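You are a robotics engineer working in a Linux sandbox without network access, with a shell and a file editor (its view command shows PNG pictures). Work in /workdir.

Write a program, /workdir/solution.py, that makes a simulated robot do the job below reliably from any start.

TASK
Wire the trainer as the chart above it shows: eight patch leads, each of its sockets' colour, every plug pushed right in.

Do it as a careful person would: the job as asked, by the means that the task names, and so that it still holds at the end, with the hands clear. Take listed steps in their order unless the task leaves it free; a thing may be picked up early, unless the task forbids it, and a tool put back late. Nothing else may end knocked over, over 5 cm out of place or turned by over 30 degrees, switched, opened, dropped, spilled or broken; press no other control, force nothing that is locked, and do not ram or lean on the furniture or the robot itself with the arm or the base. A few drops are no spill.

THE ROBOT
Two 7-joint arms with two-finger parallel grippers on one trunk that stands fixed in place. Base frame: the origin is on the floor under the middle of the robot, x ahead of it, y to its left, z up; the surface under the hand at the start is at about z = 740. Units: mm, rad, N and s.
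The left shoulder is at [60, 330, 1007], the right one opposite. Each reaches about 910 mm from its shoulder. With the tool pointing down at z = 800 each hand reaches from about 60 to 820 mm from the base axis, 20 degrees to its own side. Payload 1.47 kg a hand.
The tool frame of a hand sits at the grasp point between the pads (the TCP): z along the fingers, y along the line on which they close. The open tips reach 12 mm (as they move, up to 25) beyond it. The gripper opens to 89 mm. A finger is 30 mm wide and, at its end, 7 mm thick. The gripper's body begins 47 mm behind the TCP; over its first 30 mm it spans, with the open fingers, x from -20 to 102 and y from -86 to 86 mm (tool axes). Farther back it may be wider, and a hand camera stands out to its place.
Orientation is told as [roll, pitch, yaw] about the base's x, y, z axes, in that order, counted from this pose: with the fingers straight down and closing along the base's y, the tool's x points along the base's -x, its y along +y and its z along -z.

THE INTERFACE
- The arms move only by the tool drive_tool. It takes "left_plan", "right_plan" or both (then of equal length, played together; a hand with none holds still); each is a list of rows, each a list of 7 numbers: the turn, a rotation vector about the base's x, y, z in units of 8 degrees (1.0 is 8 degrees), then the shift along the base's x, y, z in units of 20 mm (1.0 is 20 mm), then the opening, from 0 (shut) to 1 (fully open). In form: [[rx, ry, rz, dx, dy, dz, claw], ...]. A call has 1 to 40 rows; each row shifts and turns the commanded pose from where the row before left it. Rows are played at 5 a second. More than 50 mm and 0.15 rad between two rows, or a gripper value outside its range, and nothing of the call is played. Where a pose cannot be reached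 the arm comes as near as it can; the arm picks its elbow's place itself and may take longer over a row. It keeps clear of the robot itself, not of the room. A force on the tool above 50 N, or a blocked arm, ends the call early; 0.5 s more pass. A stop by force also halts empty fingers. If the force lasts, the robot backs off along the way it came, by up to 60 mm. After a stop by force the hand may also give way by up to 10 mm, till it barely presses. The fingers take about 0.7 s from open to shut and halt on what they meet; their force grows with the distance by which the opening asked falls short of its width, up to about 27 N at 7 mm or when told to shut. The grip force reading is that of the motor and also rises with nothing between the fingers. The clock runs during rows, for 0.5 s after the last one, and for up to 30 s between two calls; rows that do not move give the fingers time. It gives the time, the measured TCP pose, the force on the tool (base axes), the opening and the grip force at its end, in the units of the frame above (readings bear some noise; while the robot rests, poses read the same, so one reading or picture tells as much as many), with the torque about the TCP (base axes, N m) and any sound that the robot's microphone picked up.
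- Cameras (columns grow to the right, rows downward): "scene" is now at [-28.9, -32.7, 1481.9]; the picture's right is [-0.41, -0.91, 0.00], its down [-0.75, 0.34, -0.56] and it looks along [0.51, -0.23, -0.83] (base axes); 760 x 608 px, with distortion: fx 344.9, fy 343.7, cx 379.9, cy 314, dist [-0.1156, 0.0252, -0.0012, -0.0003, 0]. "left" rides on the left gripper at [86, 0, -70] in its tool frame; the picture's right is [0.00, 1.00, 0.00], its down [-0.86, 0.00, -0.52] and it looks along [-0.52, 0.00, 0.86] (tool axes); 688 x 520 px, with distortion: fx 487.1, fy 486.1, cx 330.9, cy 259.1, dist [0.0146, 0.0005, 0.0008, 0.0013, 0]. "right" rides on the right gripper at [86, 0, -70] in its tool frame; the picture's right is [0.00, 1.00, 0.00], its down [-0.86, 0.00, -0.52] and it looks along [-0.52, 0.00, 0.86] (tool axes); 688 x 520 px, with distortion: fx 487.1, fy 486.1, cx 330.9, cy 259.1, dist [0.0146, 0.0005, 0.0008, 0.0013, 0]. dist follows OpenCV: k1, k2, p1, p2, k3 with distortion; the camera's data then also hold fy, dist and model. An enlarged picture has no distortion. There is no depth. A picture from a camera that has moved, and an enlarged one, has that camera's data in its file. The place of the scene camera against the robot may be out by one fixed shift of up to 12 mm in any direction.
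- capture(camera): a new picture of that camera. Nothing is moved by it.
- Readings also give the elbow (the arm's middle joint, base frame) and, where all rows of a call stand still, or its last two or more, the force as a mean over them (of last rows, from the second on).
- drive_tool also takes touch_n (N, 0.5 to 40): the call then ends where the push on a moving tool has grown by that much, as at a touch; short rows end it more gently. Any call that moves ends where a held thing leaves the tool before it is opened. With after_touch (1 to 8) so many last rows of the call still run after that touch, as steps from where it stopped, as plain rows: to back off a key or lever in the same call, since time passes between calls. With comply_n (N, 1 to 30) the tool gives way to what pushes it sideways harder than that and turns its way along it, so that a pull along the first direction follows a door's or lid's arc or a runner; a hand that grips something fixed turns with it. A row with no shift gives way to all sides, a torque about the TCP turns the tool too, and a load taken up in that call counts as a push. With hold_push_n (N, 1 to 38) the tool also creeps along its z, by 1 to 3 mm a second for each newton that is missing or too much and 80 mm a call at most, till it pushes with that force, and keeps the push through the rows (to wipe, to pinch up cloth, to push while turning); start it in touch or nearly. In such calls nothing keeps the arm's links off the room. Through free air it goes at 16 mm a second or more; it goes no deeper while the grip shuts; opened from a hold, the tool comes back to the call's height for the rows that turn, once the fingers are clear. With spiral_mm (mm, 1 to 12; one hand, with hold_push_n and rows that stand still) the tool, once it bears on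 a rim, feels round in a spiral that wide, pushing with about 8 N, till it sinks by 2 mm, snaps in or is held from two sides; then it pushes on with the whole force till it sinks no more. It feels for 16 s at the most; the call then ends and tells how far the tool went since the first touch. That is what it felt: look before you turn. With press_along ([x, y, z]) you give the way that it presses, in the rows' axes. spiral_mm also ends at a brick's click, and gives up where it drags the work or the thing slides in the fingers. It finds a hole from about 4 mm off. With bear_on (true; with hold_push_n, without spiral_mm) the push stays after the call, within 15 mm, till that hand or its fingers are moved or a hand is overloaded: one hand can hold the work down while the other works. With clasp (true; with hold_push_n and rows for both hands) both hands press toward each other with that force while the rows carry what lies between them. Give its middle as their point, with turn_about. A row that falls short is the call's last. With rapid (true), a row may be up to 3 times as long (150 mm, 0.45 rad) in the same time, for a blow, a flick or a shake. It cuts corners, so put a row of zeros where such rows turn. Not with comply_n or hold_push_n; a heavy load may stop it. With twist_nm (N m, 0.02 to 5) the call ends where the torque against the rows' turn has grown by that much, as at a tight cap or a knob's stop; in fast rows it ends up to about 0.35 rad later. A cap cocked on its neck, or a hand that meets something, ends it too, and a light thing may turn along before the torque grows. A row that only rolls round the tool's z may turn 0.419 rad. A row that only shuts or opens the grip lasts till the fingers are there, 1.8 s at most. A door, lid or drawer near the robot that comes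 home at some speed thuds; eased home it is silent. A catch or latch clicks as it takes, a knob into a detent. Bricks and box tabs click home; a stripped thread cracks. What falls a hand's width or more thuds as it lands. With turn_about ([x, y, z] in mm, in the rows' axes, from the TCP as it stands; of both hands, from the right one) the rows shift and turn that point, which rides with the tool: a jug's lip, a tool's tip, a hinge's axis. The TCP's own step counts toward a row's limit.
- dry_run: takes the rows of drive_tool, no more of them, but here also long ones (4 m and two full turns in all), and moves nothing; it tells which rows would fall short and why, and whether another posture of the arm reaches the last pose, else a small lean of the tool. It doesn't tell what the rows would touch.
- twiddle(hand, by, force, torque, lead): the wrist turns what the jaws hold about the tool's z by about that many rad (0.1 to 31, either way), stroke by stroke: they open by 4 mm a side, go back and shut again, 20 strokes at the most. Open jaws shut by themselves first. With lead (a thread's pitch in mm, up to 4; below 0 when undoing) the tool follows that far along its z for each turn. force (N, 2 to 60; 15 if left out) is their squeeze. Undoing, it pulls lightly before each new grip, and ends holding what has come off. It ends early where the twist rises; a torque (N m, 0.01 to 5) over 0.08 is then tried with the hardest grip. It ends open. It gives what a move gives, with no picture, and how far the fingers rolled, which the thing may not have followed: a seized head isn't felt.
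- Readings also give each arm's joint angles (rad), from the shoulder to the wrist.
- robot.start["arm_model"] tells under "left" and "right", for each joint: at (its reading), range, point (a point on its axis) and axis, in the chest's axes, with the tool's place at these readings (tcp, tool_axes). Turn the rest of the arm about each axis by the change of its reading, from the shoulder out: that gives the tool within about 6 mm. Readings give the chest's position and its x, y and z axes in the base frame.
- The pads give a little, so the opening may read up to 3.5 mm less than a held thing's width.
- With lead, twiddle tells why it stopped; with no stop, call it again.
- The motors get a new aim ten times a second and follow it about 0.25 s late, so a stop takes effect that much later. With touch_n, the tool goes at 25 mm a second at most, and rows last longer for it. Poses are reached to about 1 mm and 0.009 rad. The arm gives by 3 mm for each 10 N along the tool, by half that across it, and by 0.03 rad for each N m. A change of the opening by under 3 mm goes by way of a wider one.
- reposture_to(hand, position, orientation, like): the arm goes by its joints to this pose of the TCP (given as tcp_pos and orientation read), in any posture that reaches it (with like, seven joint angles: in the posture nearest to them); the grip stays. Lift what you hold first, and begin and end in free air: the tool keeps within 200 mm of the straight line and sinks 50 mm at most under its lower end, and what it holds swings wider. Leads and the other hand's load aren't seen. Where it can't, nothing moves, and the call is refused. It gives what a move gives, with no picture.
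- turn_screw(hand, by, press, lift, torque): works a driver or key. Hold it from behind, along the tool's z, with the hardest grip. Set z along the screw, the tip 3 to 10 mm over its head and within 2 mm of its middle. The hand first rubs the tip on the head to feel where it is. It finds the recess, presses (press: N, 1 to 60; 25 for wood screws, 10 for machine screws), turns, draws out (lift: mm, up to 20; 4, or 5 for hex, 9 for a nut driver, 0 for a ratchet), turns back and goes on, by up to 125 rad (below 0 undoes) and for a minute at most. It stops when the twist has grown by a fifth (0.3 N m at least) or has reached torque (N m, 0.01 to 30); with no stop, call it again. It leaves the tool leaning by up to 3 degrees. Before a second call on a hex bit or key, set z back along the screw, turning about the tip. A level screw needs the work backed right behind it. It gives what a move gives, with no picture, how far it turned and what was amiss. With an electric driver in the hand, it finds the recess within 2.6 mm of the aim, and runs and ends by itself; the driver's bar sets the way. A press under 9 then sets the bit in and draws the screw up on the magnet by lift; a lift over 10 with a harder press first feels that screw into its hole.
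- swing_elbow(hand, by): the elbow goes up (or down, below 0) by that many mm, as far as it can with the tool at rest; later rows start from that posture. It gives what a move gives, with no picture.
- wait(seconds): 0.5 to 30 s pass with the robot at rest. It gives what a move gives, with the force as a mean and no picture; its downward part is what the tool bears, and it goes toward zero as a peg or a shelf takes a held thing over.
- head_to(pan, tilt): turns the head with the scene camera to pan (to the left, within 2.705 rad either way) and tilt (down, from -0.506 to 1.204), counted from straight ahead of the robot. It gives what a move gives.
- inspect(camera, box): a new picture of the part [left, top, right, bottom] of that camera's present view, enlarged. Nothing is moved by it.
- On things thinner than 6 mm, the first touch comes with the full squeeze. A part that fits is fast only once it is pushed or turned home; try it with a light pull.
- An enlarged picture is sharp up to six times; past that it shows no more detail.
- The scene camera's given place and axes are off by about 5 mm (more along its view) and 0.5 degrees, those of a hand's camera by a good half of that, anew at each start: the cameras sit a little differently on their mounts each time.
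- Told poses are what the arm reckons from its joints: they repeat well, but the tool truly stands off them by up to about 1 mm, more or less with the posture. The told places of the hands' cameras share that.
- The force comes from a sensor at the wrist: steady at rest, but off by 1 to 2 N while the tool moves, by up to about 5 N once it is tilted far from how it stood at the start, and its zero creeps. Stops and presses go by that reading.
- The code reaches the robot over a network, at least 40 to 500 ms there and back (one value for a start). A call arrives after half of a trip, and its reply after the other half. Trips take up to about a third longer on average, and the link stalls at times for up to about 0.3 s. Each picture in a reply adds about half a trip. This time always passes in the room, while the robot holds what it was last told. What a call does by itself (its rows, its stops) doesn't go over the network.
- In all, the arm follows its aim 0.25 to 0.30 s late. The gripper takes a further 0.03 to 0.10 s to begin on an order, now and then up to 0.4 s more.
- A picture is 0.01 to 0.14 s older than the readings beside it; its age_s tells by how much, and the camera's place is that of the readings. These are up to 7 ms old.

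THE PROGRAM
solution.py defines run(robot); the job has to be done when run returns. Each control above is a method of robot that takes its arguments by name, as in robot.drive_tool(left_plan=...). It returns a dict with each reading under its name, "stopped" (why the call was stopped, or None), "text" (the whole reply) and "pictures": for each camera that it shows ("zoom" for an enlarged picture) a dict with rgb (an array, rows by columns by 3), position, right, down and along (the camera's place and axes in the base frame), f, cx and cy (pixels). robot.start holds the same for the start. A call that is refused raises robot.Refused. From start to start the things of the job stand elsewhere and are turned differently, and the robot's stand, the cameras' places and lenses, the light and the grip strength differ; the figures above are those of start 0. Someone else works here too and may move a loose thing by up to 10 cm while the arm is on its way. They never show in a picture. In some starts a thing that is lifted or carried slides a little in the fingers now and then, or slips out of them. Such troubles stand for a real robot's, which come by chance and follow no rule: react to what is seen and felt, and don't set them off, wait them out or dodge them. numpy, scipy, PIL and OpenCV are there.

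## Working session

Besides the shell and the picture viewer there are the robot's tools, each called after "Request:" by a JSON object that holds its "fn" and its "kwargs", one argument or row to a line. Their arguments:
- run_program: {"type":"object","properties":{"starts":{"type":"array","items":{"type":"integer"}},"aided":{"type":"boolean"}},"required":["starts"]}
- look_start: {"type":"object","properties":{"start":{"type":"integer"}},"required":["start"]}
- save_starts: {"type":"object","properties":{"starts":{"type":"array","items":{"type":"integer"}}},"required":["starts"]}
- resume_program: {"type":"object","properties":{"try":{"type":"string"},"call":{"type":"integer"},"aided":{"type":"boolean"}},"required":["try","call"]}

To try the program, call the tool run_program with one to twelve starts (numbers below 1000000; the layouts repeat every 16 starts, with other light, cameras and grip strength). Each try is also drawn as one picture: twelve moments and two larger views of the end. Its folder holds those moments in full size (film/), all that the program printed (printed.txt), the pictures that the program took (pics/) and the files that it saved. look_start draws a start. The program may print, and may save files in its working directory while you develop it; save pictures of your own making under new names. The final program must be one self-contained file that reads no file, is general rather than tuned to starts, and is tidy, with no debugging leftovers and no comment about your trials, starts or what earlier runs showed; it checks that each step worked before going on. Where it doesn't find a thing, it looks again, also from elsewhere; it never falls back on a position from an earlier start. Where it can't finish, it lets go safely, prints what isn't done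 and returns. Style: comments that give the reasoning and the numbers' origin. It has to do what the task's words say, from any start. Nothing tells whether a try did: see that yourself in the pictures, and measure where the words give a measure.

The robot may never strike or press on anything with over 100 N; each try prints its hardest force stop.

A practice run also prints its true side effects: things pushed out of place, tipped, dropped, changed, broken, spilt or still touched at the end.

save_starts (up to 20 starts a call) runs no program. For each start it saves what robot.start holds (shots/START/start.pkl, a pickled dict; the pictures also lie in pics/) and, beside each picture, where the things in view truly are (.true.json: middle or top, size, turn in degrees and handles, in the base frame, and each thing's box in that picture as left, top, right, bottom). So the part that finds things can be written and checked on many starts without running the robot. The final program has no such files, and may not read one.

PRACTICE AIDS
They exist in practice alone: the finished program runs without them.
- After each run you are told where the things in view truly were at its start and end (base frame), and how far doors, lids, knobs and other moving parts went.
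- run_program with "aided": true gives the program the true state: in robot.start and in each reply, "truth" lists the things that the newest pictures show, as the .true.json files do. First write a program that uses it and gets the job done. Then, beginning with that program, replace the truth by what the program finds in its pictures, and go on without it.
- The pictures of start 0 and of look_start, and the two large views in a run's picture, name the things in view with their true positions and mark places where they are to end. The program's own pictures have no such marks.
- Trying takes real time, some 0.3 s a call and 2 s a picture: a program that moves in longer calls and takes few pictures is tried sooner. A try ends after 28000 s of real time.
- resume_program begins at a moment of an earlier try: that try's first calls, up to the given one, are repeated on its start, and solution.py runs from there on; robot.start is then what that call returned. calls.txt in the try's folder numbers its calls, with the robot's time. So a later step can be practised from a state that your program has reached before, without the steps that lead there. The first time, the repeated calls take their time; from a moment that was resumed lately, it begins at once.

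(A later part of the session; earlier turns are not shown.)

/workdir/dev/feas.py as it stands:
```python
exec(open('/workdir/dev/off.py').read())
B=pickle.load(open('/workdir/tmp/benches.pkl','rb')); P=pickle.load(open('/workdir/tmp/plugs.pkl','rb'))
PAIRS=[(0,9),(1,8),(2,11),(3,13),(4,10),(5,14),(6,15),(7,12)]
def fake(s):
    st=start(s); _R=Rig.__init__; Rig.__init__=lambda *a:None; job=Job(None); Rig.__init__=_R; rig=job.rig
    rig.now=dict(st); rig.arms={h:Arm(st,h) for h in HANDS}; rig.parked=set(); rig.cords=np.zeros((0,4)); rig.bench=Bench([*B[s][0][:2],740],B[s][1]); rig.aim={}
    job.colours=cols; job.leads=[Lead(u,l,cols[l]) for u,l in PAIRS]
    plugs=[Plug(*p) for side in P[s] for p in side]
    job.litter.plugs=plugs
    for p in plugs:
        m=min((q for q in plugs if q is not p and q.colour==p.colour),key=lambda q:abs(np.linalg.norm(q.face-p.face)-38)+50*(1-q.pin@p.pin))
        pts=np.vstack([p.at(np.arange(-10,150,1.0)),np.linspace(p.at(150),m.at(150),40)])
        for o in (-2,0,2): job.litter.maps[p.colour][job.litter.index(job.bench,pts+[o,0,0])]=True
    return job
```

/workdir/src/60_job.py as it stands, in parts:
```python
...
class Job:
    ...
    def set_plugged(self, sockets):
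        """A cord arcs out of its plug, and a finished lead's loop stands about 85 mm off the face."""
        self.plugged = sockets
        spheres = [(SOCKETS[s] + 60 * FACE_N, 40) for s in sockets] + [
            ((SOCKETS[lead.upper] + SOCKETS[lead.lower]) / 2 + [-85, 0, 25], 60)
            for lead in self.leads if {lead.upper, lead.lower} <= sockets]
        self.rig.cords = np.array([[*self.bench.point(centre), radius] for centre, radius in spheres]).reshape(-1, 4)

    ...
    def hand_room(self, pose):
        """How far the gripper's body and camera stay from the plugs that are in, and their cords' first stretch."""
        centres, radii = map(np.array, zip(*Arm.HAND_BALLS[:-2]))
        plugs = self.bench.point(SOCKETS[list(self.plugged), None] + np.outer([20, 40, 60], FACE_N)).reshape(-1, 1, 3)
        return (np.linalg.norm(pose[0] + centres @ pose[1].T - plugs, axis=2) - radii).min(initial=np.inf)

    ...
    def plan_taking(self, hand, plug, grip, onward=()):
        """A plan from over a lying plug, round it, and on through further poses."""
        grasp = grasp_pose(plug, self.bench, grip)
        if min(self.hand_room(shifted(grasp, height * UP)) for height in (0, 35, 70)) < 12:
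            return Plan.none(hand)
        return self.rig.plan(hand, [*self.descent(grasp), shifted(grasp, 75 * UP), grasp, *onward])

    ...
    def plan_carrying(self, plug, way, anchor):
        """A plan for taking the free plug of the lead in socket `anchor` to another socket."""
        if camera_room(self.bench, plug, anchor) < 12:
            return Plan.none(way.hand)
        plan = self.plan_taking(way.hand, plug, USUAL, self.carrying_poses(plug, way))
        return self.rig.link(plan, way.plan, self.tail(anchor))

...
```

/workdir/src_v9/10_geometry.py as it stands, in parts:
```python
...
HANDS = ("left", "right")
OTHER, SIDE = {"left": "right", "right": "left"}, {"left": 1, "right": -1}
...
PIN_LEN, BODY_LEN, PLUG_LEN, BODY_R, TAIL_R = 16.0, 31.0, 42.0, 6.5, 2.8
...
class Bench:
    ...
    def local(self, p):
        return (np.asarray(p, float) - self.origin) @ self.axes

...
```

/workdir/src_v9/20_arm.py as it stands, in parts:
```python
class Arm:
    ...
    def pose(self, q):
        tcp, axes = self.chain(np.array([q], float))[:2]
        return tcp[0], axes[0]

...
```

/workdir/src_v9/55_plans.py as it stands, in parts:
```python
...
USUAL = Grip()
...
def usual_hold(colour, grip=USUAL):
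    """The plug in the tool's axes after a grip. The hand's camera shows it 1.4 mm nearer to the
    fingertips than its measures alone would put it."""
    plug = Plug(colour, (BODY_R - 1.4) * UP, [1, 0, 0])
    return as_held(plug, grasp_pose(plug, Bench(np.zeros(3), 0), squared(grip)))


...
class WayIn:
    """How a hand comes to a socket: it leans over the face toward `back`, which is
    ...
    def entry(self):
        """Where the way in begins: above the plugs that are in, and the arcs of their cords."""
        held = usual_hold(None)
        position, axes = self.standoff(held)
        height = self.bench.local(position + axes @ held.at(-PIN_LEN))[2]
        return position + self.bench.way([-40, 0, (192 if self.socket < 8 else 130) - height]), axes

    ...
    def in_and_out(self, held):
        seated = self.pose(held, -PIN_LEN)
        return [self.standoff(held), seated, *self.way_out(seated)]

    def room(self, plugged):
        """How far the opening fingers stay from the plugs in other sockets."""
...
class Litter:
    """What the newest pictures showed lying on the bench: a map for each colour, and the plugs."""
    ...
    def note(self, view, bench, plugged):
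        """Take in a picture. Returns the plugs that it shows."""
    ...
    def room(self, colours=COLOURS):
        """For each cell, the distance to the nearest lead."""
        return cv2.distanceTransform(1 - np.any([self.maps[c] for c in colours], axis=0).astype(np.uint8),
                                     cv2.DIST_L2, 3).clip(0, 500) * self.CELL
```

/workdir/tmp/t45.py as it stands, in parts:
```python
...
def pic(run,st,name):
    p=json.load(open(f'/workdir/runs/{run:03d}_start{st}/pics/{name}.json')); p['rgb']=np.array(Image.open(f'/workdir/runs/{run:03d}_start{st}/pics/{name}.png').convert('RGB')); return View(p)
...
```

```bash
cd /workdir; cat tmp/t43.py; echo ------; cat tmp/t42.py; echo -----; cat tmp/t41.py; echo ----; cat tmp/t40.py; echo ---; cat tmp/mock.py
```

```text
import pickle,numpy as np,cv2
from scipy import ndimage
out=pickle.load(open('/workdir/tmp/seen2.pkl','rb'))
a=np.radians(np.arange(-115,116,3.0)); r=np.arange(10.5,15.1,0.5)
def cordish(o):
    c=ndimage.map_coordinates(o['col']/255.,[150+5*np.cos(a)[:,None]*r,150+5*np.sin(a)[:,None]*r],order=1)
    return (c[:,:4].mean(1)>0.5).sum()
k=np.array([cordish(o) for o in out]); print(np.percentile([o['tan'] for o in out],[0,50,100]),(k>0).sum(),(k>2).sum())
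ims=[]
for i in np.flatnonzero(k>1)[:60]:
    o=out[i]; im=cv2.resize(o['patch'][...,::-1],(190,190)); cv2.putText(im,f"{o['run']}:{o['st']} s{o['socket']} {k[i]}",(2,12),0,0.45,(255,0,255),1); ims.append(im)
while len(ims)%10: ims.append(ims[0]*0)
cv2.imwrite('/workdir/tmp/a.png',np.vstack([np.hstack(ims[i:i+10]) for i in range(0,len(ims),10)]))
------
exec(open('/workdir/dev/off.py').read())
out=pickle.load(open('/workdir/tmp/seen.pkl','rb'))
res=[]
for o in out:
    v,pose,b,s=load(o['run'],o['n'],o['st']); b=Bench(*o['bench']); so=o['socket']; hole=b.point(SOCKETS[so]); n=b.way(FACE_N)
    to=v.eye-hole; near=unit(to-n*(to@n)); side=np.cross(n,near)
    # rectified patch on the face: rows along near, columns along side
    t=np.arange(-30,30.01,0.2); P=hole+t[:,None,None]*near+t[None,:,None]*side
    o['patch']=v.sample(v.rgb,P); o['col']=(255*v.sample(np.max(list(v.colours().values()),axis=0),P)).astype(np.uint8); o['own']=(255*v.sample(v.colours()[cols[so]],P)).astype(np.uint8)
    o['tan']=(to@near)/(to@n); o['h']=to@n
pickle.dump(out,open('/workdir/tmp/seen2.pkl','wb'))
-----
exec(open('/workdir/dev/off.py').read())
out=pickle.load(open('/workdir/tmp/seen.pkl','rb'))
def travel(o):
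    pre=[s for s in o['stages'] if not s[0]]
    if not pre: return np.nan
    # ramp: about 3 N per mm; depth at which the ramp would read 7 N
    k=[s for s in pre if s[2]>5]
    s=k[0] if k else pre[-1]
    return o['stages'][-1][1]-(s[1]-(s[2]-7)/3)
j=np.array([travel(o) for o in out]); print(np.isnan(j).sum(), np.nanpercentile(j,[0,1,2,5,10,25,50,75,90,99]).round(1))
def crop(o,k=3,h=40):
    v,pose,b,s=load(o['run'],o['n'],o['st']); b=Bench(*o['bench']); c=v.project(b.point(SOCKETS[o['socket']]+8*FACE_N)).astype(int)
    im=cv2.getRectSubPix(v.rgb[...,::-1].copy(),(2*h,2*h),tuple(map(float,c))); im=cv2.resize(im,None,fx=k,fy=k,interpolation=cv2.INTER_CUBIC)
    cv2.putText(im,f"{o['run']}:{o['st']} s{o['socket']} {travel(o):.1f}",(2,12),0,0.45,(255,0,255),1); return im
if __name__=="__main__":
  order=np.argsort(np.where(np.isnan(j),99,j))
  for k in order[:28]: o=out[k]; print(o['run'],o['st'],o['n'],o['socket'],o['depth'],round(j[k],1),[(int(a),float(round(b,1)),round(c)) for a,b,c in o['stages']])
  ims=[crop(out[k],3,45) for k in order[:28]]
  cv2.imwrite('/workdir/tmp/a.png',np.vstack([np.hstack(ims[i:i+7]) for i in range(0,28,7)]))
----
exec(open('/workdir/dev/off.py').read())
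import re
out=[]
num=lambda s:np.array([float(x) for x in s.split()])
for run in (17,18,19,20,21,23):
  for d in sorted(glob.glob(f'/workdir/runs/{run:03d}_start*')):
    st=d.split('start')[1]; L=open(d+'/log.txt').read().splitlines(); off=None; stages=[]
    for i,l in enumerate(L):
        m=re.match(r'\[(\d+) \S+ \S+\] (.*)',l)
        if not m: continue
        n,t=int(m[1]),m[2]
        k=re.match(r'rings .* bench \[(.*)\] hole \[(.*)\]',t)
        if k: off=(num(k[1]),num(k[2]),n)
        if t.startswith('probe'): stages=[]
        k=re.match(r'stage (\w+) \[(.*)\] \[(.*)\] F \[(.*)\]',t)
        if k: stages.append((k[1]=='True',num(k[3])[0],-num(k[4])[0]))
        k=re.match(r'push True \[(.*)\] F',t)
        if k and os.path.exists(f'{d}/c{n+3:04d}.pkl') and off:
            v,pose,b,s=load(run,n+3,st)
            b2=Bench(b.origin+off[0],b.yaw)
            tip=b2.local(pose[0]+55*pose[1][:,2]+pose[1]@usual_hold(None).at(0)); so=int(np.linalg.norm(SOCKETS-tip,axis=1).argmin())
            out.append(dict(run=run,st=st,n=n+3,socket=so,bench=(b2.origin+off[1],b2.yaw),depth=num(k[1])[0],stages=list(stages)))
pickle.dump(out,open('/workdir/tmp/seen.pkl','wb')); print(len(out))
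import collections; print(collections.Counter(o['run'] for o in out))
dep=np.array([o['depth'] for o in out]); print(np.percentile(dep,[0,1,2,5,10,25,50,75,90,99]))
j=np.array([o['depth']-max([s[1] for s in o['stages'] if not s[0]] or [np.nan]) for o in out]); print(np.nanpercentile(j,[0,1,2,5,10,25,50,75,90,99]))
for k in np.argsort(dep)[:25]: o=out[k]; print(o['run'],o['st'],o['n'],o['socket'],o['depth'],round(j[k],1),[(int(a),round(b,1),round(c)) for a,b,c in o['stages']].__repr__().replace('np.float64',''))
---
exec(open('/workdir/dev/feas.py').read())
import traceback
DEV["file"]="/workdir/tmp/mock.log"; open(DEV["file"],"w")
class Robot:
    class Refused(Exception): pass
    def __init__(s,job): s.job=job; s.extra=0; s.force=np.zeros(3); s.miss=0; s.inside=False
    def reply(s,hand,pose,q,text="",stopped=None,w=None):
        r={hand+"_tcp_pos":pose[0],hand+"_orientation":Rotation.from_matrix(pose[1]@TOOL_DOWN).as_euler("xyz"),hand+"_joint angles":q,hand+"_ft_force":s.force,"text":text,"stopped":stopped}
        if w is not None: r[hand+"_grip_width"]=w
        return r
    def reposture_to(s,hand,position,orientation,like): return s.reply(hand,s.job.rig.arms[hand].pose(like),np.array(like))
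    def drive_tool(s,touch_n=None,**k):
        (name,rows),=k.items(); hand=name[:-5]; rig=s.job.rig; p,a=rig.aim[hand]; q=rig.joints(hand); text=""; stop=None; s.force=np.zeros(3); b=s.job.bench
        for r in rows:
            p=p+20*np.array(r[3:6]); a=Rotation.from_rotvec(np.array(r[:3])*8,degrees=True).as_matrix()@a
            q=rig.arms[hand].solve((p,a),q[None],8)[0][0]
        tip=b.local(p+a@usual_hold(None).at(-PIN_LEN-s.extra)); d=tip-SOCKETS; depth=-d[0]@FACE_N; lat=np.linalg.norm(d+depth*FACE_N,axis=1).min()
        if rows[-1][6]==0 and 0<depth<40 and lat<12:
            limit=16.5 if lat<2.3 and s.miss<=0 else 0
            if touch_n: s.miss-=1
            if depth>10.5 and limit: text="heard: snap"
            if depth>limit:
                p=p+(depth-limit)*b.way(FACE_N); s.force=3*(depth-limit)*b.way(FACE_N)*(not touch_n); stop="touch" if touch_n else None
        return s.reply(hand,(p,a),q,text,stop,12.1 if rows[-1][6]==0 else rows[-1][6]*FULL_OPEN)
class V:
    def on_plane(s,px,point,n): return [point]
Rig.look=lambda s,h:V(); DEV_shot=lambda j:None; DEV_err=lambda *a:None
gripped_plug=lambda v,p,l:l; ring_pixels=lambda v,b,c,f:{k:0 for k in f}; refit_bench=lambda b,*a,**k:b; plug_at_hand=lambda v,l:l; cord_overhead=lambda v:False
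Job.look_closely=lambda s,h,p:p; Job.check_sockets=lambda s:None
Job.survey=lambda s,*a,**k:(None,s.litter.plugs); Job.find_free_plug=lambda s,l:True
Job.find_bench=Job.learn_chart=lambda s:None
job=fake(int(sys.argv[1]))
if len(sys.argv)>2: exec(open(sys.argv[2]).read())
rig=job.rig; rig.robot=Robot(job); rig.robot.start=dict(rig.now); rig.claw={h:1.0 for h in HANDS}; rig.aim={h:rig.pose(h) for h in HANDS}; rig.sounds=""; rig.rng=np.random.default_rng(2); rig.trail=[]
rig.robot.miss=3; DEV.update(drop=None,again=3,slip=int(os.environ.get("SLIP",11)))
job.run()
```

```bash
cd /workdir; cat src/50_rig.py; cat src/30_camera.py
```

```text
class Setback(Exception):
    """A step didn't work. The job then gets clear, looks again and goes on from what it finds."""


class Plan:
    """Ways for an arm through a line of poses: the postures in which they begin and end, and the
    cost of the worst posture on each. `pose` is the last pose, `cost` that of the best way."""

    def __init__(self, hand, first, last, costs, pose):
        self.hand, self.first, self.last, self.costs, self.pose = hand, first, last, costs, pose
        self.cost = costs.min(initial=np.inf)

    @classmethod
    def none(cls, hand):
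        return cls(hand, np.zeros((0, 7)), np.zeros((0, 7)), np.zeros(0), None)


class Rig:
    """The robot's controls, in terms of poses (position, axes) and postures."""

    def __init__(self, robot):
        self.robot, self.now = robot, dict(robot.start)
        self.arms = {h: Arm(robot.start, h) for h in HANDS}
        self.claw = {h: float(np.clip(self.width(h) / FULL_OPEN, 0, 1)) for h in HANDS}
        self.aim = {h: self.pose(h) for h in HANDS}     # the commanded poses, from which rows count
        self.parked = set()
        self.bench = None
        self.cords = np.zeros((0, 4))       # spheres round the plugged leads, which free travel keeps off
        self.trail = []                     # the postures through which the held plug was last swivelled
        self.sounds = ""                    # what has been heard since this was last emptied
        self.rng = np.random.default_rng(2)
        self.mounts = {}
        for hand in HANDS:
            picture = self.picture(hand)
            self.mounts[hand] = Mount(picture, self.pose(hand))
            self.mounts[hand].learn(picture, self.width(hand))

    def call(self, name, **args):
        try:
            reply = getattr(self.robot, name)(**args)
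        except self.robot.Refused as refusal:
            DEV_log("refused", refusal)  # DEV
            raise Setback("%s was refused: %s" % (name, refusal))
        self.now.update(reply)
        self.sounds += "".join(line for line in reply["text"].splitlines() if line.startswith("heard"))
        DEV_call(self, name, args, reply)  # DEV
        return reply

    def pose(self, hand):
        return (np.array(self.now[hand + "_tcp_pos"], float),
                Rotation.from_euler("xyz", self.now[hand + "_orientation"]).as_matrix() @ TOOL_DOWN)

    def joints(self, hand):
        return np.array(self.now[hand + "_joint angles"], float)

    def width(self, hand):
        return self.now[hand + "_grip_width"]

    def force(self, hand):
        return np.array(self.now[hand + "_ft_force"], float)

    def picture(self, camera):
        return self.call("capture", camera=camera)["pictures"][camera]

    def look(self, hand):
        picture, mount = self.picture(hand), self.mounts[hand]
        if not mount.known and self.width(hand) > FULL_OPEN - 3:
            mount.learn(picture, self.width(hand))
        return mount.view(picture, self.pose(hand), self.width(hand))

    def zoom(self, box):
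        return View(self.call("inspect", camera="scene", box=[int(b) for b in box])["pictures"]["zoom"])

    def drive(self, hand, poses, speed=150.0, opening=None, rest=0, gently=False, **options):
        """Move the tool along straight lines through the poses, at about `speed` mm/s; `gently`, so
        that a hanging lead doesn't swing. Returns False if the move was stopped."""
        if opening is not None:
            self.claw[hand] = float(np.clip(opening / FULL_OPEN, 0, 1))
        path = [self.aim[hand]]
        for goal in poses:
            path += line_of_poses(path[-1], goal, min(speed / 5, 45), min(speed / 1100 + 0.02, 0.14))
        path = (eased(path) if gently else path) + path[-1:] * rest
        for part in (path[k:k + 41] for k in range(0, len(path) - 1, 40)):
            rows = [[*(Rotation.from_matrix(b[1] @ a[1].T).as_rotvec(degrees=True) / 8).tolist(),
                     *((b[0] - a[0]) / 20).tolist(), self.claw[hand]] for a, b in zip(part, part[1:])]
            reply = self.call("drive_tool", **{hand + "_plan": rows}, **options)
            self.aim[hand] = part[-1]
            if "on the row's line" in reply["text"]:
                # After a touch the commanded pose stays on the way, as far along as the tool got.
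                fine = part[:1] + [p for a, b in zip(part, part[1:]) for p in line_of_poses(a, b, 0.2)]
                self.aim[hand] = min(fine, key=lambda p: np.linalg.norm(p[0] - self.pose(hand)[0]))
            elif reply["stopped"] or "now the measured" in reply["text"]:
                self.aim[hand] = self.pose(hand)
            DEV_err(self, hand)  # DEV
            if reply["stopped"]:
                return False
        return True

    def grip(self, hand, opening):
        self.drive(hand, [], opening=opening, rest=1)

    def reposture(self, hand, q):
        """Go to a posture by the joints. False if the robot refuses."""
        position, axes = self.arms[hand].pose(q)
        try:
            reply = self.call("reposture_to", hand=hand, position=position.tolist(), like=list(map(float, q)),
                              orientation=Rotation.from_matrix(axes @ TOOL_DOWN).as_euler("xyz").tolist())
        except Setback:
            return False
        self.aim[hand] = self.pose(hand) if reply["stopped"] else (position, axes)
        DEV_err(self, hand)  # DEV
        if reply["stopped"]:
            raise Setback("the %s arm was stopped: %s" % (hand, reply["stopped"]))
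        return True

    def gaps(self, hand, Q, travelling=False):
        """Clearance of the links and of the hand. A plan for later leaves out an arm that will be
        parked by then. In free travel there is a third one, from the plugged cords."""
        arm, other = self.arms[hand], self.arms[OTHER[hand]].bulk(self.joints(OTHER[hand]))
        if not travelling:
            return arm.clearance(Q, self.bench, other if OTHER[hand] in self.parked else None)
        cords = np.linalg.norm(arm.balls(Q)[:, :, None] - self.cords[:, :3], axis=3) - self.cords[:, 3] - arm.radii[:, None]
        return np.array([*arm.clearance(Q, self.bench, other), cords.min((1, 2), initial=1e3)])

    def posture_cost(self, hand, Q, hand_gap):
        links, tool = self.gaps(hand, Q)
        cost = self.arms[hand].strain(Q) + np.clip(40 - links, 0, None) / 15
        return np.where((links > 8) & (tool > hand_gap), cost, np.inf)

    def plan(self, hand, poses, hand_gap=2.0, keep=20):
        """The ways in which an arm can carry its tool along straight lines through the poses."""
        Q = self.arms[hand].postures(poses[0], self.joints(hand))
        costs, chosen = self.posture_cost(hand, Q, hand_gap) if len(Q) else np.zeros(0), []
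        for k in np.argsort(costs):
            if np.isfinite(costs[k]) and all(np.abs(Q[k] - Q[j]).max() > 0.3 for j in chosen):
                chosen.append(k)
        chosen = chosen[:keep]
        return self.extend(Plan(hand, Q[chosen], Q[chosen], costs[chosen], poses[0]), poses[1:], hand_gap)

    def extend(self, plan, poses, hand_gap=2.0):
        """The ways of a plan that get on through further poses."""
        for pose in poses:
            if not len(plan.costs):
                break
            steps, good = self.arms[plan.hand].follow(plan.last, line_of_poses(plan.pose, pose, 35, 0.2))
            along = self.posture_cost(plan.hand, steps.reshape(-1, 7), hand_gap).reshape(steps.shape[:2])
            costs = np.maximum(plan.costs, along.max(0))
            good &= np.isfinite(costs)
            plan = Plan(plan.hand, plan.first[good], steps[-1][good], costs[good], pose)
        return plan

    def swivel_costs(self, starts, plan, anchor):
        """What it costs to go from each of some postures to each beginning of a plan by turning all
        joints evenly, with a plug in hand whose cord ends at `anchor`. The tool must keep near the
        straight way and turn little more than it has to, else the cord winds round the fingers."""
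        share, shape = np.linspace(0, 1, 9)[:, None], (len(starts), len(plan.first), 9)
        Q = starts[:, None, None] + (plan.first - starts[:, None])[:, :, None] * share
        tcp, axes = (v.reshape(shape + v.shape[1:]) for v in self.arms[plan.hand].chain(Q.reshape(-1, 7))[:2])

        def angles(A, B):
            return np.arccos(np.clip(((A * B).sum((-2, -1)) - 1) / 2, -1, 1))

        held = usual_hold(None)
        stray = np.linalg.norm(tcp - tcp[:, :, :1] * (1 - share) - tcp[:, :, -1:] * share, axis=3).max(2)
        detour = angles(axes[:, :, 1:], axes[:, :, :-1]).sum(2) - angles(axes[:, :, 0], axes[:, :, -1])
        stretch = np.linalg.norm(tcp + axes @ held.at(PLUG_LEN) - anchor, axis=3).max(2)
        height = self.bench.gap(tcp + axes @ held.at(-PIN_LEN)).min(2)
        costs = (stray / 80) ** 2 + (detour / 0.6) ** 2 + np.clip(stretch - 230, 0, None) / 10 + np.clip(65 - height, 0, None) / 6
        costs[(costs > 12) | (stretch > CORD_LEN - 5) | (axes[..., 2, 2].max(2) > 0.2)] = np.inf
        near = np.isfinite(costs)
        if near.any():
            # The links keep 8 mm clear and the hand 12, unless drive_tool has already brought them closer.
            gaps = np.reshape(self.gaps(plan.hand, Q[near].reshape(-1, 7)), (2, -1, 9))
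            costs[near] += np.where((gaps > np.minimum([[[8]], [[12]]], gaps[..., :1] - 2)).all((0, 2)), 0, np.inf)
        return costs + plan.costs

    def link(self, plan, following, anchor):
        """The ways of a plan from whose end the arm can swivel on into another plan."""
        if max(plan.cost, following.cost) == np.inf:
            return Plan.none(plan.hand)
        costs = np.maximum(plan.costs, self.swivel_costs(plan.last, following, anchor).min(1))
        good = np.isfinite(costs)
        return Plan(plan.hand, plan.first[good], plan.last[good], costs[good], following.pose)

    def swivel(self, plan, anchor):
        """Turn the hand, with a plug in it, to the beginning of a plan."""
        hand, self.trail = plan.hand, []
        for _ in range(8):
            self.trail.append(self.joints(hand))
            costs = self.swivel_costs(self.joints(hand)[None], plan, anchor)[0]
            goal = plan.first[costs.argmin()]
            DEV_log("swivel", round(costs.min(), 1), round(plan.costs[costs.argmin()], 1), self.joints(hand), goal)  # DEV
            if costs.min() == np.inf:
                break
            share = self.approach(hand, goal)
            if share == 1 and np.abs(self.joints(hand) - goal).max() < 0.6:
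                return
            # Where reposture_to won't go, the tool is driven over the first third of the way.
            if not share and not self.drive(hand, [self.arms[hand].pose(q) for q in np.linspace(self.joints(hand), goal, 10)[1:4]]):
                break
        raise Setback("the %s hand can't be turned with the lead in it" % hand)

    def effort(self, hand, Q):
        """A cost for the way from the present posture: the big joints count most."""
        return np.linalg.norm((Q - self.joints(hand)) * [1, 1, 0.8, 0.8, 0.5, 0.5, 0.35], axis=-1)

    def route(self, hand, stops):
        """Postures to pass on the way to the last of `stops`, each reached by turning all joints evenly:
        these stops if that way is clear, else others. None if no way is found."""
        arm, start, goal = self.arms[hand], self.joints(hand), stops[-1]
        ends = np.array([start, goal])
        end_gaps, end_places = self.gaps(hand, ends, True), arm.chain(ends)[0]

        def clear(A, B):
            n = int(np.abs(B - A).max() / 0.12) + 3
            Q = (A + (B - A) * np.linspace(0, 1, n)[:, None, None]).reshape(-1, 7)
            # The links keep 15 mm clear, the hand 35 and all 65 from cords, except near ends that are closer.
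            away = np.linalg.norm(arm.chain(Q)[0][:, None] - end_places, axis=2)
            needed = np.minimum([[15], [35], [65]], (end_gaps[:, None] - 3 + np.maximum(away - 30, 0) / 6).min(2))
            return (self.gaps(hand, Q, True) > needed).all(0).reshape(n, -1).all(0)

        if clear(start[None], goal[None])[0]:
            return [goal]
        if clear(np.array([start] + stops[:-1]), np.array(stops)).all():
            return stops
        for spread in (0.2, 0.35, 0.6, 0.6, 1.0, 1.0):
            # Postures strewn about the straight way; one, or two in turn, are tried as a detour.
            share = self.rng.uniform(0.1, 0.9, (400, 1))
            via = np.clip(start + (goal - start) * share + self.rng.normal(size=(400, 7)) * spread,
                          arm.limits[:, 0] + 0.15, arm.limits[:, 1] - 0.15)
            via = via[clear(via, via)]
            via = via[np.argsort(np.linalg.norm(via - start, axis=1) + np.linalg.norm(via - goal, axis=1))[:60]]
            if not len(via):
                continue
            first, last = clear(start[None], via), clear(via, goal[None])
            if (first & last).any():
                return [via[(first & last).argmax()], goal]
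            pairs = np.array([(a, b) for a in via[first][:10] for b in via[last][:10]])
            if len(pairs):
                linked = clear(pairs[:, 0], pairs[:, 1])
                if linked.any():
                    return [*pairs[linked.argmax()], goal]
        return None

    def travel(self, hand, goals, costs):
        """Go through free air to the best of these postures that has a way to it. False if none has.
        The arm may end a move in another posture than it was asked to, so the rest of the way is
        checked anew after each."""
        for k in np.argsort(costs + 0.7 * self.effort(hand, goals))[:4]:
            stops = [goals[k]]
            for _ in range(10):
                stops = self.route(hand, stops)
                share = stops and self.approach(hand, stops[0])
                if share == 1 and len(stops) == 1 and np.abs(self.joints(hand) - goals[k]).max() < 0.6:
                    return True
                if not share or share == 1 and len(stops) == 1:
                    break
                stops = stops[int(share):]
        return False

    def approach(self, hand, q):
        """Go all the way to a posture, else half or a quarter of it. Returns that share, or 0.
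        reposture_to strays from an even turn of the joints where that takes the tool 200 mm off
        the straight line or 50 mm under it."""
        start = self.joints(hand)
        if np.abs(q - start).max() < 0.02:
            return 1
        for share in (1, 0.5, 0.25):
            end = start + share * (q - start)
            path = self.arms[hand].chain(np.linspace(start, end, 11))[0]
            stray = np.linalg.norm(path - np.linspace(path[0], path[-1], 11), axis=1).max()
            if stray < 170 and path[:, 2].min() > path[[0, -1], 2].min() - 40 and self.reposture(hand, end):
                return share
        return 0

    def reach(self, hand, options):
        """Travel to the best of [(pose, cost)] in free air."""
        goals, costs = np.zeros((0, 7)), np.zeros(0)
        for pose, extra in sorted(options, key=lambda o: o[1]):
            if len(goals) and (costs + 0.7 * self.effort(hand, goals)).min() < extra + 0.7:
                break
            plan = self.plan(hand, [pose], 30, keep=5)
            if len(plan.costs):
                clear = (self.gaps(hand, plan.first, True) > [[8], [8], [50]]).all(0)
                goals, costs = np.vstack([goals, plan.first[clear]]), np.r_[costs, plan.costs[clear] + extra]
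        return self.travel(hand, goals, costs)

    def look_at(self, hand, target, distance, tilts=(15, 30, 45), swing=20):
        """A picture of a point from above, tilted toward the wall by one of `tilts`, or None."""
        mount, options = self.mounts[hand], []
        for tilt, turned in itertools.product(tilts, (0, -swing, swing, -2 * swing, 2 * swing)):
            way = turn(UP, turned) @ self.bench.way([1, 0, 0])
            along = np.sin(np.radians(tilt)) * way - np.cos(np.radians(tilt)) * UP
            right = np.cross(UP, way)
            axes = np.column_stack([right, np.cross(along, right), along]) @ mount.axes.T
            options.append(((target - along * distance - axes @ mount.eye, axes),
                            abs(tilt - tilts[0]) / 20 + abs(turned) / 25))
        if not self.reach(hand, options):
            return None
        # Wide open, the fingers leave the middle of the picture free.
        if self.claw[hand] < 1:
            self.grip(hand, FULL_OPEN)
        view = self.look(hand)
        self.grip(hand, OPEN)
        return view


class View:
    """One picture with its camera's place, for going between pixels and the base frame."""

    def __init__(self, picture):
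        self.rgb = np.asarray(picture["rgb"], np.uint8)
        self.eye = np.array(picture["position"], float)
        self.axes = np.column_stack([picture["right"], picture["down"], picture["along"]]).astype(float)
        self.K = np.array([[picture["f"], 0, picture["cx"]],
                           [0, picture.get("fy", picture["f"]), picture["cy"]], [0, 0, 1.0]])
        self.dist = np.array(picture.get("dist", np.zeros(5)), float)
        self.size = np.array(self.rgb.shape[1::-1])
        self.fingers = []       # corners of the solids of the camera's own gripper
        self._colours = None

    def project(self, points):
        p = (np.asarray(points, float) - self.eye) @ self.axes
        n = p[..., :2] / np.maximum(p[..., 2:], 1e-3)
        r2 = np.minimum((n ** 2).sum(-1, keepdims=True), 3.0)
        k1, k2, p1, p2, k3 = self.dist
        x, y = n[..., :1], n[..., 1:]
        n = n * (1 + r2 * (k1 + r2 * (k2 + r2 * k3))) + (r2 < 3.0) * np.concatenate(
            [2 * p1 * x * y + p2 * (r2 + 2 * x * x), p1 * (r2 + 2 * y * y) + 2 * p2 * x * y], -1)
        return np.clip(n * np.diag(self.K)[:2] + self.K[:2, 2], -1e4, 1e4)

    def shows(self, points, margin=0):
        uv = self.project(points)
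        return ((uv >= margin) & (uv <= self.size - 1 - margin)).all(-1)

    def rays(self, pixels):
        n = cv2.undistortPoints(np.asarray(pixels, float).reshape(-1, 1, 2), self.K, self.dist)[:, 0]
        return unit(np.column_stack([n, np.ones(len(n))]) @ self.axes.T)

    def on_plane(self, pixels, point, normal=UP):
        d = self.rays(pixels)
        return self.eye + d * (((point - self.eye) @ normal) / (d @ normal))[:, None]

    def sample(self, image, points):
        """Values of an image at the pixels of base-frame points (a x b x 3); 0 outside it."""
        uv = self.project(points).astype(np.float32)
        return cv2.remap(image, uv[..., 0], uv[..., 1], cv2.INTER_LINEAR)

    def colours(self):
        """For each lead colour, how surely (0 to 1) each pixel has it."""
        if self._colours is None:
            self._colours = colour_maps(self.rgb)
        return self._colours


# Hue (degrees), hue tolerance and least saturation of each colour. Bench, walls and the trainer's
# case stay under these saturations once the picture's colour cast is taken out.
COLOURS = {"red": (0, 22, 0.42), "yellow": (47, 17, 0.45), "green": (140, 35, 0.33), "blue": (217, 20, 0.52)}


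def colour_maps(rgb, dark=0.09):
    image = cv2.GaussianBlur(rgb.astype(np.float32), (0, 0), 0.7)
    few = image[::6, ::6].reshape(-1, 3)
    few = few[(few.min(1) > 0.55 * few.max(1)) & (few.max(1) > 50)]
    if len(few) > 100:
        grey = np.median(few / few.mean(1, keepdims=True), axis=0)
        image = image / grey.astype(np.float32) ** 0.7
    hue, sat, val = cv2.split(cv2.cvtColor(image / 255, cv2.COLOR_RGB2HSV))
    lit = np.clip((val - dark) / 0.05, 0, 1)
    return {name: (np.clip((tol - np.abs((hue - h + 180) % 360 - 180)) / 8 + 0.5, 0, 1)
                   * np.clip((sat - s) / 0.24 + 0.5, 0, 1) * lit).astype(np.float32)
            for name, (h, tol, s) in COLOURS.items()}


class Mount:
    """The true place of a hand camera on its gripper. The told one is out by a few mm, which is
    more than a socket allows; the open fingers, whose place is known, show by how much."""

    def __init__(self, picture, pose):
        view = View(picture)
        self.eye, self.axes = (view.eye - pose[0]) @ pose[1], pose[1].T @ view.axes
        self.known = False

    def view(self, picture, pose, width):
        view = View(picture)
        view.eye, view.axes = pose[0] + pose[1] @ self.eye, pose[1] @ self.axes
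        tip = 25 - 13 * (width / FULL_OPEN) ** 3        # the fingers swing back as they open
        view.fingers = [pose[0] + np.array([(x, side * (width / 2 + y), tip - z) for x in (-16, 16)
                                            for y, z in ((-1, -1), (8, -1), (24, 42), (-6, 42), (24, 70), (-6, 70))])
                        @ pose[1].T for side in (-1, 1)]
        return view

    @staticmethod
    def finger_edges(width):
        """Outline edges of the open fingers in the tool frame: two ends and a point off the finger.
        They are the fingertip, the pad's end and the pad's far side."""
        edges = []
        for s in (-1, 1):
            y = s * width / 2
            edges += [((15.0, y + s * 3, 11.4), (15.0, y + s * 6, 11.4), (15.0, y + s * 4, 20)),
                      ((6.0, y, 11.4), (-9.0, y, 11.4), (0, y - s * 8, 11.4)),
                      ((-14.5, y, 5.0), (-14.5, y, -7.0), (-14.5, y - s * 8, 0))]
        return np.array(edges)

    def learn(self, picture, width):
        """Fit place and roll to the fingers' outline. False if the background is too dark for it."""
        view = View(picture)
        grey = cv2.GaussianBlur(view.rgb.max(2).astype(np.float32), (0, 0), 0.8)
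        edges = self.finger_edges(width)
        along = np.linspace(0, 1, 9)[:, None]

        def outline(x):
            view.eye, view.axes = self.eye + x[:3], self.axes @ turn(UP, x[3])
            uv = view.project(edges)
            normal = unit((uv[:, 1] - uv[:, 0])[:, ::-1] * [1, -1])
            normal *= np.sign(((uv[:, 2] - uv[:, 0]) * normal).sum(1))[:, None]
            return uv[:, None, 0] + along * (uv[:, None, 1] - uv[:, None, 0]), normal

        def pick(image, uv):
            return cv2.remap(image, *uv.astype(np.float32).transpose(2, 0, 1), cv2.INTER_LINEAR)

        # A coarse search for the offset that puts dark inside the outline and light outside it.
        dark = cv2.GaussianBlur((grey < 0.5 * np.percentile(grey, 60)).astype(np.float32), (0, 0), 2.0)
        normal = outline(np.zeros(4))[1]
        steps = np.arange(-7, 7.1, 0.7)
        tries = np.array([self.axes @ (a, b, c) for a in steps for b in steps for c in steps[::2]])
        uv = view.project(edges[None, :, :2].mean(2) - tries[:, None])
        x = np.r_[tries[(pick(dark, uv - 3 * normal) - pick(dark, uv + 3 * normal)).sum(1).argmax()], 0]
        for span in (7, 4):
            spots, normal = outline(x)
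            t = np.arange(-span, span + 0.1, 0.5)
            uv = (spots[:, :, None] + t[:, None] * normal[:, None, None]).reshape(-1, len(t), 2)
            slope = np.gradient(pick(grey, uv), axis=1)
            weight = np.clip(slope - 0.6 * slope.max(1, keepdims=True), 0, None) + 1e-9
            found = ((uv * weight[..., None]).sum(1) / weight.sum(1, keepdims=True)).reshape(spots.shape)
            sharp = (slope.max(1) > 3).reshape(spots.shape[:2])

            def misfit(x):
                spots, normal = outline(x)
                return np.r_[(((spots - found) * normal[:, None]).sum(2) * sharp).ravel(), x[3]]

            fit = least_squares(misfit, x, loss="soft_l1", f_scale=0.5)
            x = fit.x
        good = sharp & (np.abs(fit.fun[:-1]).reshape(sharp.shape) < 1.2)
        if good.sum(1).min() < 5:
            return False
        self.eye, self.axes, self.known = self.eye + x[:3], self.axes @ turn(UP, x[3]), True
        return True
```

```bash
cd /workdir; for d in runs/02[0-4]_start*; do s=${d##*start}; n=$(grep -c "Setback" $d/printed.txt 2>/dev/null); m=$(grep -c SETBACK $d/log.txt 2>/dev/null); echo "$((s%16)) $d $n $m $(tail -1 $d/printed.txt | cut -c1-80)"; done | sort -n | head -80; cat runs/024_start82/printed.txt; cat tmp/t45.py
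```

```text
0 runs/020_start48 0 4 All eight leads are in.
0 runs/021_start64 0 5 All eight leads are in.
0 runs/024_start80 8  1407 s  All eight leads are in.
1 runs/020_start49 0 33 Not done: no plug in upper socket 8, lower socket 7 (counted from the left). Las
1 runs/021_start65 0 3 All eight leads are in.
1 runs/024_start81 2  1151 s  All eight leads are in.
2 runs/020_start50 0 24 Not done: no plug in upper socket 6 (counted from the left). Last trouble: the f
2 runs/021_start66 0 4 All eight leads are in.
2 runs/022_start98 0 37 Not done: no plug in upper socket 1, upper socket 2, upper socket 3, upper socke
2 runs/023_start98 0 5 Not done: no plug in upper socket 1, upper socket 2, upper socket 3, upper socke
2 runs/024_start82 16  2013 s  All eight leads are in.
3 runs/020_start51 0 11 All eight leads are in.
3 runs/021_start67 0 3 All eight leads are in.
3 runs/022_start99 0 38 Not done: no plug in upper socket 1, upper socket 2, upper socket 3, upper socke
3 runs/023_start99 0 11 Not done: no plug in upper socket 1, upper socket 2, upper socket 3, upper socke
3 runs/024_start83 2  1258 s  All eight leads are in.
4 runs/020_start52 0 0 All eight leads are in.
4 runs/021_start68 0 0 All eight leads are in.
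4 runs/022_start100 0 39 Not done: no plug in upper socket 1, upper socket 2, upper socket 3, upper socke
4 runs/023_start100 0 6 Not done: no plug in upper socket 1, upper socket 2, upper socket 3, upper socke
5 runs/020_start53 0 17 Not done: no plug in lower socket 4 (counted from the left). Last trouble: the f
5 runs/021_start69 0 1 All eight leads are in.
6 runs/020_start54 0 5 All eight leads are in.
6 runs/021_start70 0 2 All eight leads are in.
6 runs/022_start102 0 31 Not done: no plug in upper socket 1, upper socket 2, upper socket 3, upper socke
7 runs/020_start55 0 2 All eight leads are in.
7 runs/021_start71 0 5 All eight leads are in.
7 runs/022_start103 0 34 Not done: no plug in upper socket 1, upper socket 2, upper socket 3, upper socke
7 runs/023_start103 0 6 Not done: no plug in upper socket 1, upper socket 2, upper socket 3, upper socke
8 runs/020_start56 0 1 All eight leads are in.
8 runs/022_start104 0 41 Not done: no plug in upper socket 1, upper socket 2, upper socket 3, upper socke
8 runs/023_start104 0 7 Not done: no plug in upper socket 1, upper socket 2, upper socket 3, upper socke
8 runs/024_start72 2  1136 s  All eight leads are in.
9 runs/020_start57 0 3 All eight leads are in.
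9 runs/024_start73 1  1096 s  All eight leads are in.
10 runs/020_start58 0 5 All eight leads are in.
10 runs/022_start106 0 35 Not done: no plug in upper socket 1, upper socket 2, upper socket 3, upper socke
10 runs/023_start106 0 6 Not done: no plug in upper socket 1, upper socket 2, upper socket 3, upper socke
10 runs/024_start74 2  1057 s  All eight leads are in.
11 runs/020_start59 0 2 All eight leads are in.
11 runs/022_start107 0 34 Not done: no plug in upper socket 1, upper socket 2, upper socket 3, upper socke
11 runs/024_start75 0  1263 s  All eight leads are in.
12 runs/021_start60 0 1 All eight leads are in.
12 runs/022_start108 0 36 Not done: no plug in upper socket 1, upper socket 2, upper socket 3, upper socke
12 runs/023_start108 0 8 Not done: no plug in upper socket 1, upper socket 2, upper socket 3, upper socke
12 runs/024_start76 1  1300 s  All eight leads are in.
13 runs/021_start61 0 2 All eight leads are in.
13 runs/022_start109 0 39 Not done: no plug in upper socket 1, upper socket 2, upper socket 3, upper socke
13 runs/024_start77 2  1107 s  All eight leads are in.
14 runs/021_start62 0 21 Not done: no plug in upper socket 3 (counted from the left). Last trouble: the l
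14 runs/022_start110 0 30 Not done: no plug in upper socket 1, upper socket 2, upper socket 3, upper socke
14 runs/023_start110 0 7 Not done: no plug in upper socket 1, upper socket 2, upper socket 3, upper socke
14 runs/024_start78 1  1196 s  All eight leads are in.
15 runs/021_start63 0 8 All eight leads are in.
15 runs/022_start111 0 41 Not done: no plug in upper socket 1, upper socket 2, upper socket 3, upper socke
15 runs/024_start79 2  1244 s  All eight leads are in.
  91 s  The lower row's socket 4 has its plug.
 197 s  The lower row's socket 5 has its plug.
 286 s  The lower row's socket 6 has its plug.
 352 s  The upper row's socket 4 has its plug.
 436 s  The lower row's socket 7 has its plug.
 531 s  The upper row's socket 6 has its plug.
 581 s  Setback: a lead had to be moved first.
 663 s  The lower row's socket 8 has its plug.
 746 s  The upper row's socket 7 has its plug.
 794 s  Setback: the free green plug couldn't be taken as it lay.
 845 s  Setback: the free green plug couldn't be taken as it lay.
 899 s  Setback: the free green plug couldn't be taken as it lay.
 947 s  Setback: the fingers didn't close on the green lead alone.
 994 s  Setback: the fingers didn't close on the green lead alone.
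1032 s  Setback: the left hand was stopped: stopped in row 30 (left hand): the force on the tool changed by as much as was asked; the commanded pose now lies on the row's line, as far along as the tool got.
1078 s  Setback: the left hand was stopped: stopped in row 30 (left hand): the force on the tool changed by as much as was asked; the commanded pose now lies on the row's line, as far along as the tool got.
1123 s  Setback: the left hand was stopped: stopped in row 30 (left hand): the force on the tool changed by as much as was asked; the commanded pose now lies on the row's line, as far along as the tool got.
1168 s  Setback: the left hand was stopped: stopped in row 30 (left hand): the force on the tool changed by as much as was asked; the commanded pose now lies on the row's line, as far along as the tool got.
1213 s  Setback: the left hand was stopped: stopped in row 30 (left hand): the force on the tool changed by as much as was asked; the commanded pose now lies on the row's line, as far along as the tool got.
1258 s  Setback: the left hand was stopped: stopped in row 30 (left hand): the force on the tool changed by as much as was asked; the commanded pose now lies on the row's line, as far along as the tool got.
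1304 s  Setback: the left hand was stopped: stopped in row 30 (left hand): the force on the tool changed by as much as was asked; the commanded pose now lies on the row's line, as far along as the tool got.
1408 s  The upper row's socket 8 has its plug.
1484 s  The lower row's socket 3 has its plug.
1538 s  The upper row's socket 5 has its plug.
1588 s  The upper row's socket 3 has its plug.
1640 s  Setback: a lead had to be moved first.
1684 s  Setback: a lead had to be moved first.
1753 s  The lower row's socket 2 has its plug.
1834 s  The lower row's socket 1 has its plug.
1875 s  Setback: the free blue plug couldn't be taken as it lay.
1942 s  The upper row's socket 2 has its plug.
1997 s  The upper row's socket 1 has its plug.
2013 s  All eight leads are in.
exec(open('/workdir/dev/feas.py').read())
import json,time
from PIL import Image
DEV["file"]="/dev/null"
def pic(run,st,name):
    p=json.load(open(f'/workdir/runs/{run:03d}_start{st}/pics/{name}.json')); p['rgb']=np.array(Image.open(f'/workdir/runs/{run:03d}_start{st}/pics/{name}.png').convert('RGB')); return View(p)
if __name__=="__main__":
  job=fake(2); b=job.bench; job.set_plugged({11,12,13,14,15,3,5,6}); lead=job.leads[7]; job.begun=[job.leads[2],lead]
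  job.rig.rng=np.random.default_rng(2)
  for name in ('345_right','369_left','388_right','409_right','430_right','456_right'):
    v=pic(24,82,name); job.litter=Litter(); f=[p for p in job.litter.note(v,b,job.plugged) if p.colour=='green']
    if not f: print(name,'none'); continue
    p=f[0]; lead.free=p; print(name,b.local(p.face).round(),p.pin.round(2),round(p.outline,2),'camroom',round(camera_room(b,p,12)))
    ways=job.ways_in(7); print('  ways',[(w.hand,w.azimuth,round(w.cost,1)) for w in ways],'grips',[(round(c,1)) for c,g in job.grips(p)])
    for w in ways:
        print('  ',w.hand,'take',round(job.plan_taking(w.hand,p,USUAL).cost,1),'carry',round(job.plan_taking(w.hand,p,USUAL,job.carrying_poses(p,w)).cost,1),'link',round(job.plan_carrying(p,w,12).cost,1),
          'steep',[(g.slant,g.twist,round(job.plan_taking(w.hand,p,g).cost,1)) for c,g in job.grips(p,STEEP_GRIPS)][:6])
  rest=job.litter.without(b,p,0)
  for q in job.least_turned(job.berths(lead,rest),p.pin)[:24]:
    print(b.local(q.face).round(),q.pin.round(2),[round(job.plan_carrying(q,w,12).cost,1) for w in ways])
```

```bash
cd /workdir; cat dev/feas.py; cat dev/off.py; cat dev/ed.py; cat runs/024_start*/printed.txt | grep Setback | cut -c9- | sort | uniq -c | sort -rn
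```

```text
exec(open('/workdir/dev/off.py').read())
B=pickle.load(open('/workdir/tmp/benches.pkl','rb')); P=pickle.load(open('/workdir/tmp/plugs.pkl','rb'))
PAIRS=[(0,9),(1,8),(2,11),(3,13),(4,10),(5,14),(6,15),(7,12)]
def fake(s):
    st=start(s); _R=Rig.__init__; Rig.__init__=lambda *a:None; job=Job(None); Rig.__init__=_R; rig=job.rig
    rig.now=dict(st); rig.arms={h:Arm(st,h) for h in HANDS}; rig.parked=set(); rig.cords=np.zeros((0,4)); rig.bench=Bench([*B[s][0][:2],740],B[s][1]); rig.aim={}
    job.colours=cols; job.leads=[Lead(u,l,cols[l]) for u,l in PAIRS]
    plugs=[Plug(*p) for side in P[s] for p in side]
    job.litter.plugs=plugs
    for p in plugs:
        m=min((q for q in plugs if q is not p and q.colour==p.colour),key=lambda q:abs(np.linalg.norm(q.face-p.face)-38)+50*(1-q.pin@p.pin))
        pts=np.vstack([p.at(np.arange(-10,150,1.0)),np.linspace(p.at(150),m.at(150),40)])
        for o in (-2,0,2): job.litter.maps[p.colour][job.litter.index(job.bench,pts+[o,0,0])]=True
    return job
import glob,sys,os
for _f in sorted(glob.glob('/workdir/src/*.py')): exec(compile(open(_f).read(),_f,'exec'))
exec(open('/workdir/dev/devlib.py').read())
def load(run,n,st="*"):
    while not glob.glob(f'/workdir/runs/{run:03d}_start{st}/c{n:04d}.pkl'): n-=1
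    s=pickle.load(open(glob.glob(f'/workdir/runs/{run:03d}_start{st}/c{n:04d}.pkl')[0],'rb')); (cam,p),=s['pictures'].items(); p['rgb']=cv2.imdecode(p['rgb'],1)[...,::-1].copy(); v=View(p); pose=None
    if cam in HANDS:
        pose=(np.array(s[cam+'_tcp_pos']),Rotation.from_euler('xyz',s[cam+'_orientation']).as_matrix()@TOOL_DOWN)
        if cam in s['mounts']: m=Mount(p,pose); m.eye,m.axes=s['mounts'][cam]; v=m.view(p,pose,s[cam+'_grip_width'])
    return v,pose,(Bench(*s['bench']) if s['bench'] else None),s
def start(s): return pickle.load(open(f'/workdir/shots/{s}/start.pkl','rb'))
DEV['file']='/dev/stdout'

cols=[{'r':'red','b':'blue','y':'yellow','g':'green'}[k] for k in 'rbyyygggbryygygg']
def draw(v,plugs,mask=None,k=1):
    im=v.rgb[...,::-1].copy()
    if mask is not None: im[mask>0]=im[mask>0]//2
    im=cv2.resize(im,None,fx=k,fy=k,interpolation=cv2.INTER_CUBIC)
    P=lambda p:((v.project(p)+0.5)*k-0.5)
    for p in plugs:
        cv2.polylines(im,[(cv2.convexHull(P(p.rims()).astype(np.float32))*16).astype(np.int32)],True,(255,0,255),1,cv2.LINE_AA,4)
        a,b=P(p.at(np.array([0,-16.]))).astype(int); cv2.line(im,tuple(a),tuple(b),(255,255,0),1); cv2.putText(im,'%.2f'%p.outline,tuple(b),0,0.4,(0,0,0),1)
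    return im
def sub(f,a,b):
    f='/workdir/src/'+f; s=open(f).read(); assert s.count(a)==1,(f,a,s.count(a)); open(f,'w').write(s.replace(a,b))
J='60_job.py'
def between(f,a,b,new):
    p='/workdir/src/'+f; s=open(p).read(); i=s.index(a); j=s.index(b,i); open(p,'w').write(s[:i]+new+s[j:])
P='55_plans.py'; R='50_rig.py'
     16 Setback: a lead had to be moved first.
      7 Setback: the left hand was stopped: stopped in row 30 (left hand): the force on the tool changed by as much as was asked; the commanded pose now lies on the row's line, as far along as the tool got.
      5 Setback: the free green plug couldn't be taken as it lay.
      4 Setback: the free blue plug couldn't be taken as it lay.
      2 Setback: the free yellow plug couldn't be taken as it lay.
      2 Setback: the fingers didn't close on the green lead alone.
      2 Setback: the fingers came down on something.
      1 Setback: a cord lies across the upper row's socket 1.
```

```bash
cd /workdir/tmp; cat > t46.py <<'E'
exec(open('/workdir/tmp/t45.py').read().split('if __name__')[0])
job=fake(2); b=job.bench; job.set_plugged({11,12,13,14,15,3,5,6}); lead=job.leads[7]; job.begun=[job.leads[2],lead]
job.rig.rng=np.random.default_rng(2); rig=job.rig
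v=pic(24,82,'345_right'); job.litter=Litter(); p=[p for p in job.litter.note(v,b,job.plugged) if p.colour=='green'][0]; lead.free=p
print(b.local(p.face).round(),p.pin.round(2))
held=usual_hold(None)
for hand in HANDS:
  plan=job.plan_taking(hand,p,USUAL); print(hand,'take',plan.cost,len(plan.costs))
  for az in (90, 80, 70, 55, 47, 40, 33, 25, 15, 0, -20, -38, -55, -70, -80):
    way=WayIn(b,hand,7,az*SIDE[hand]); f,body=way.room(job.plugged-{7}),job.hand_room(way.pose(held,-PIN_LEN))
    way.plan=rig.plan(hand,[way.entry(),*way.in_and_out(held)],keep=30)
    print(hand,az,round(f,1),round(body),round(way.plan.cost,1),len(way.plan.costs),round(job.plan_carrying(p,way,12).cost,1))
E
time python t46.py
```

```text
[-199. -181.    6.] [-0.23 -0.97  0.  ]
left take 0.8997918051971578 6
left 90 -6.5 3 0.1 19 1.6
left 80 -6.5 -3 0.0 15 0.7
left 70 -6.5 -15 0.0 14 0.8
left 55 -4.4 -4 0.0 11 1.9
left 47 0.1 7 0.0 10 3.4
left 40 3.7 17 0.0 10 inf
left 33 6.7 26 0.0 10 inf
left 25 9.6 33 0.0 8 inf
left 15 15.8 40 0.0 8 inf
left 0 20.0 51 0.0 12 inf
left -20 19.3 65 0.0 12 inf
left -38 20.8 76 0.3 11 inf
left -55 24.1 84 0.3 10 inf
left -70 27.9 90 0.8 12 5.2
left -80 29.8 79 1.5 11 3.2
right take inf 0
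right 90 30.5 68 0.0 13 inf
right 80 29.8 79 0.0 13 inf
right 70 27.9 90 0.0 16 inf
right 55 24.1 84 0.0 18 inf
right 47 22.4 80 0.0 9 inf
right 40 21.1 77 0.0 12 inf
right 33 20.1 73 0.0 11 inf
right 25 19.4 68 1.7 14 inf
right 15 19.3 61 inf 0 inf
right 0 20.0 51 inf 0 inf
right -20 12.6 36 inf 0 inf
right -38 4.6 19 inf 0 inf
right -55 -4.4 -4 inf 0 inf
right -70 -6.5 -15 inf 0 inf
right -80 -6.5 -3 inf 0 inf
real	0m5.172s
user	0m4.470s
sys	0m0.263s
```

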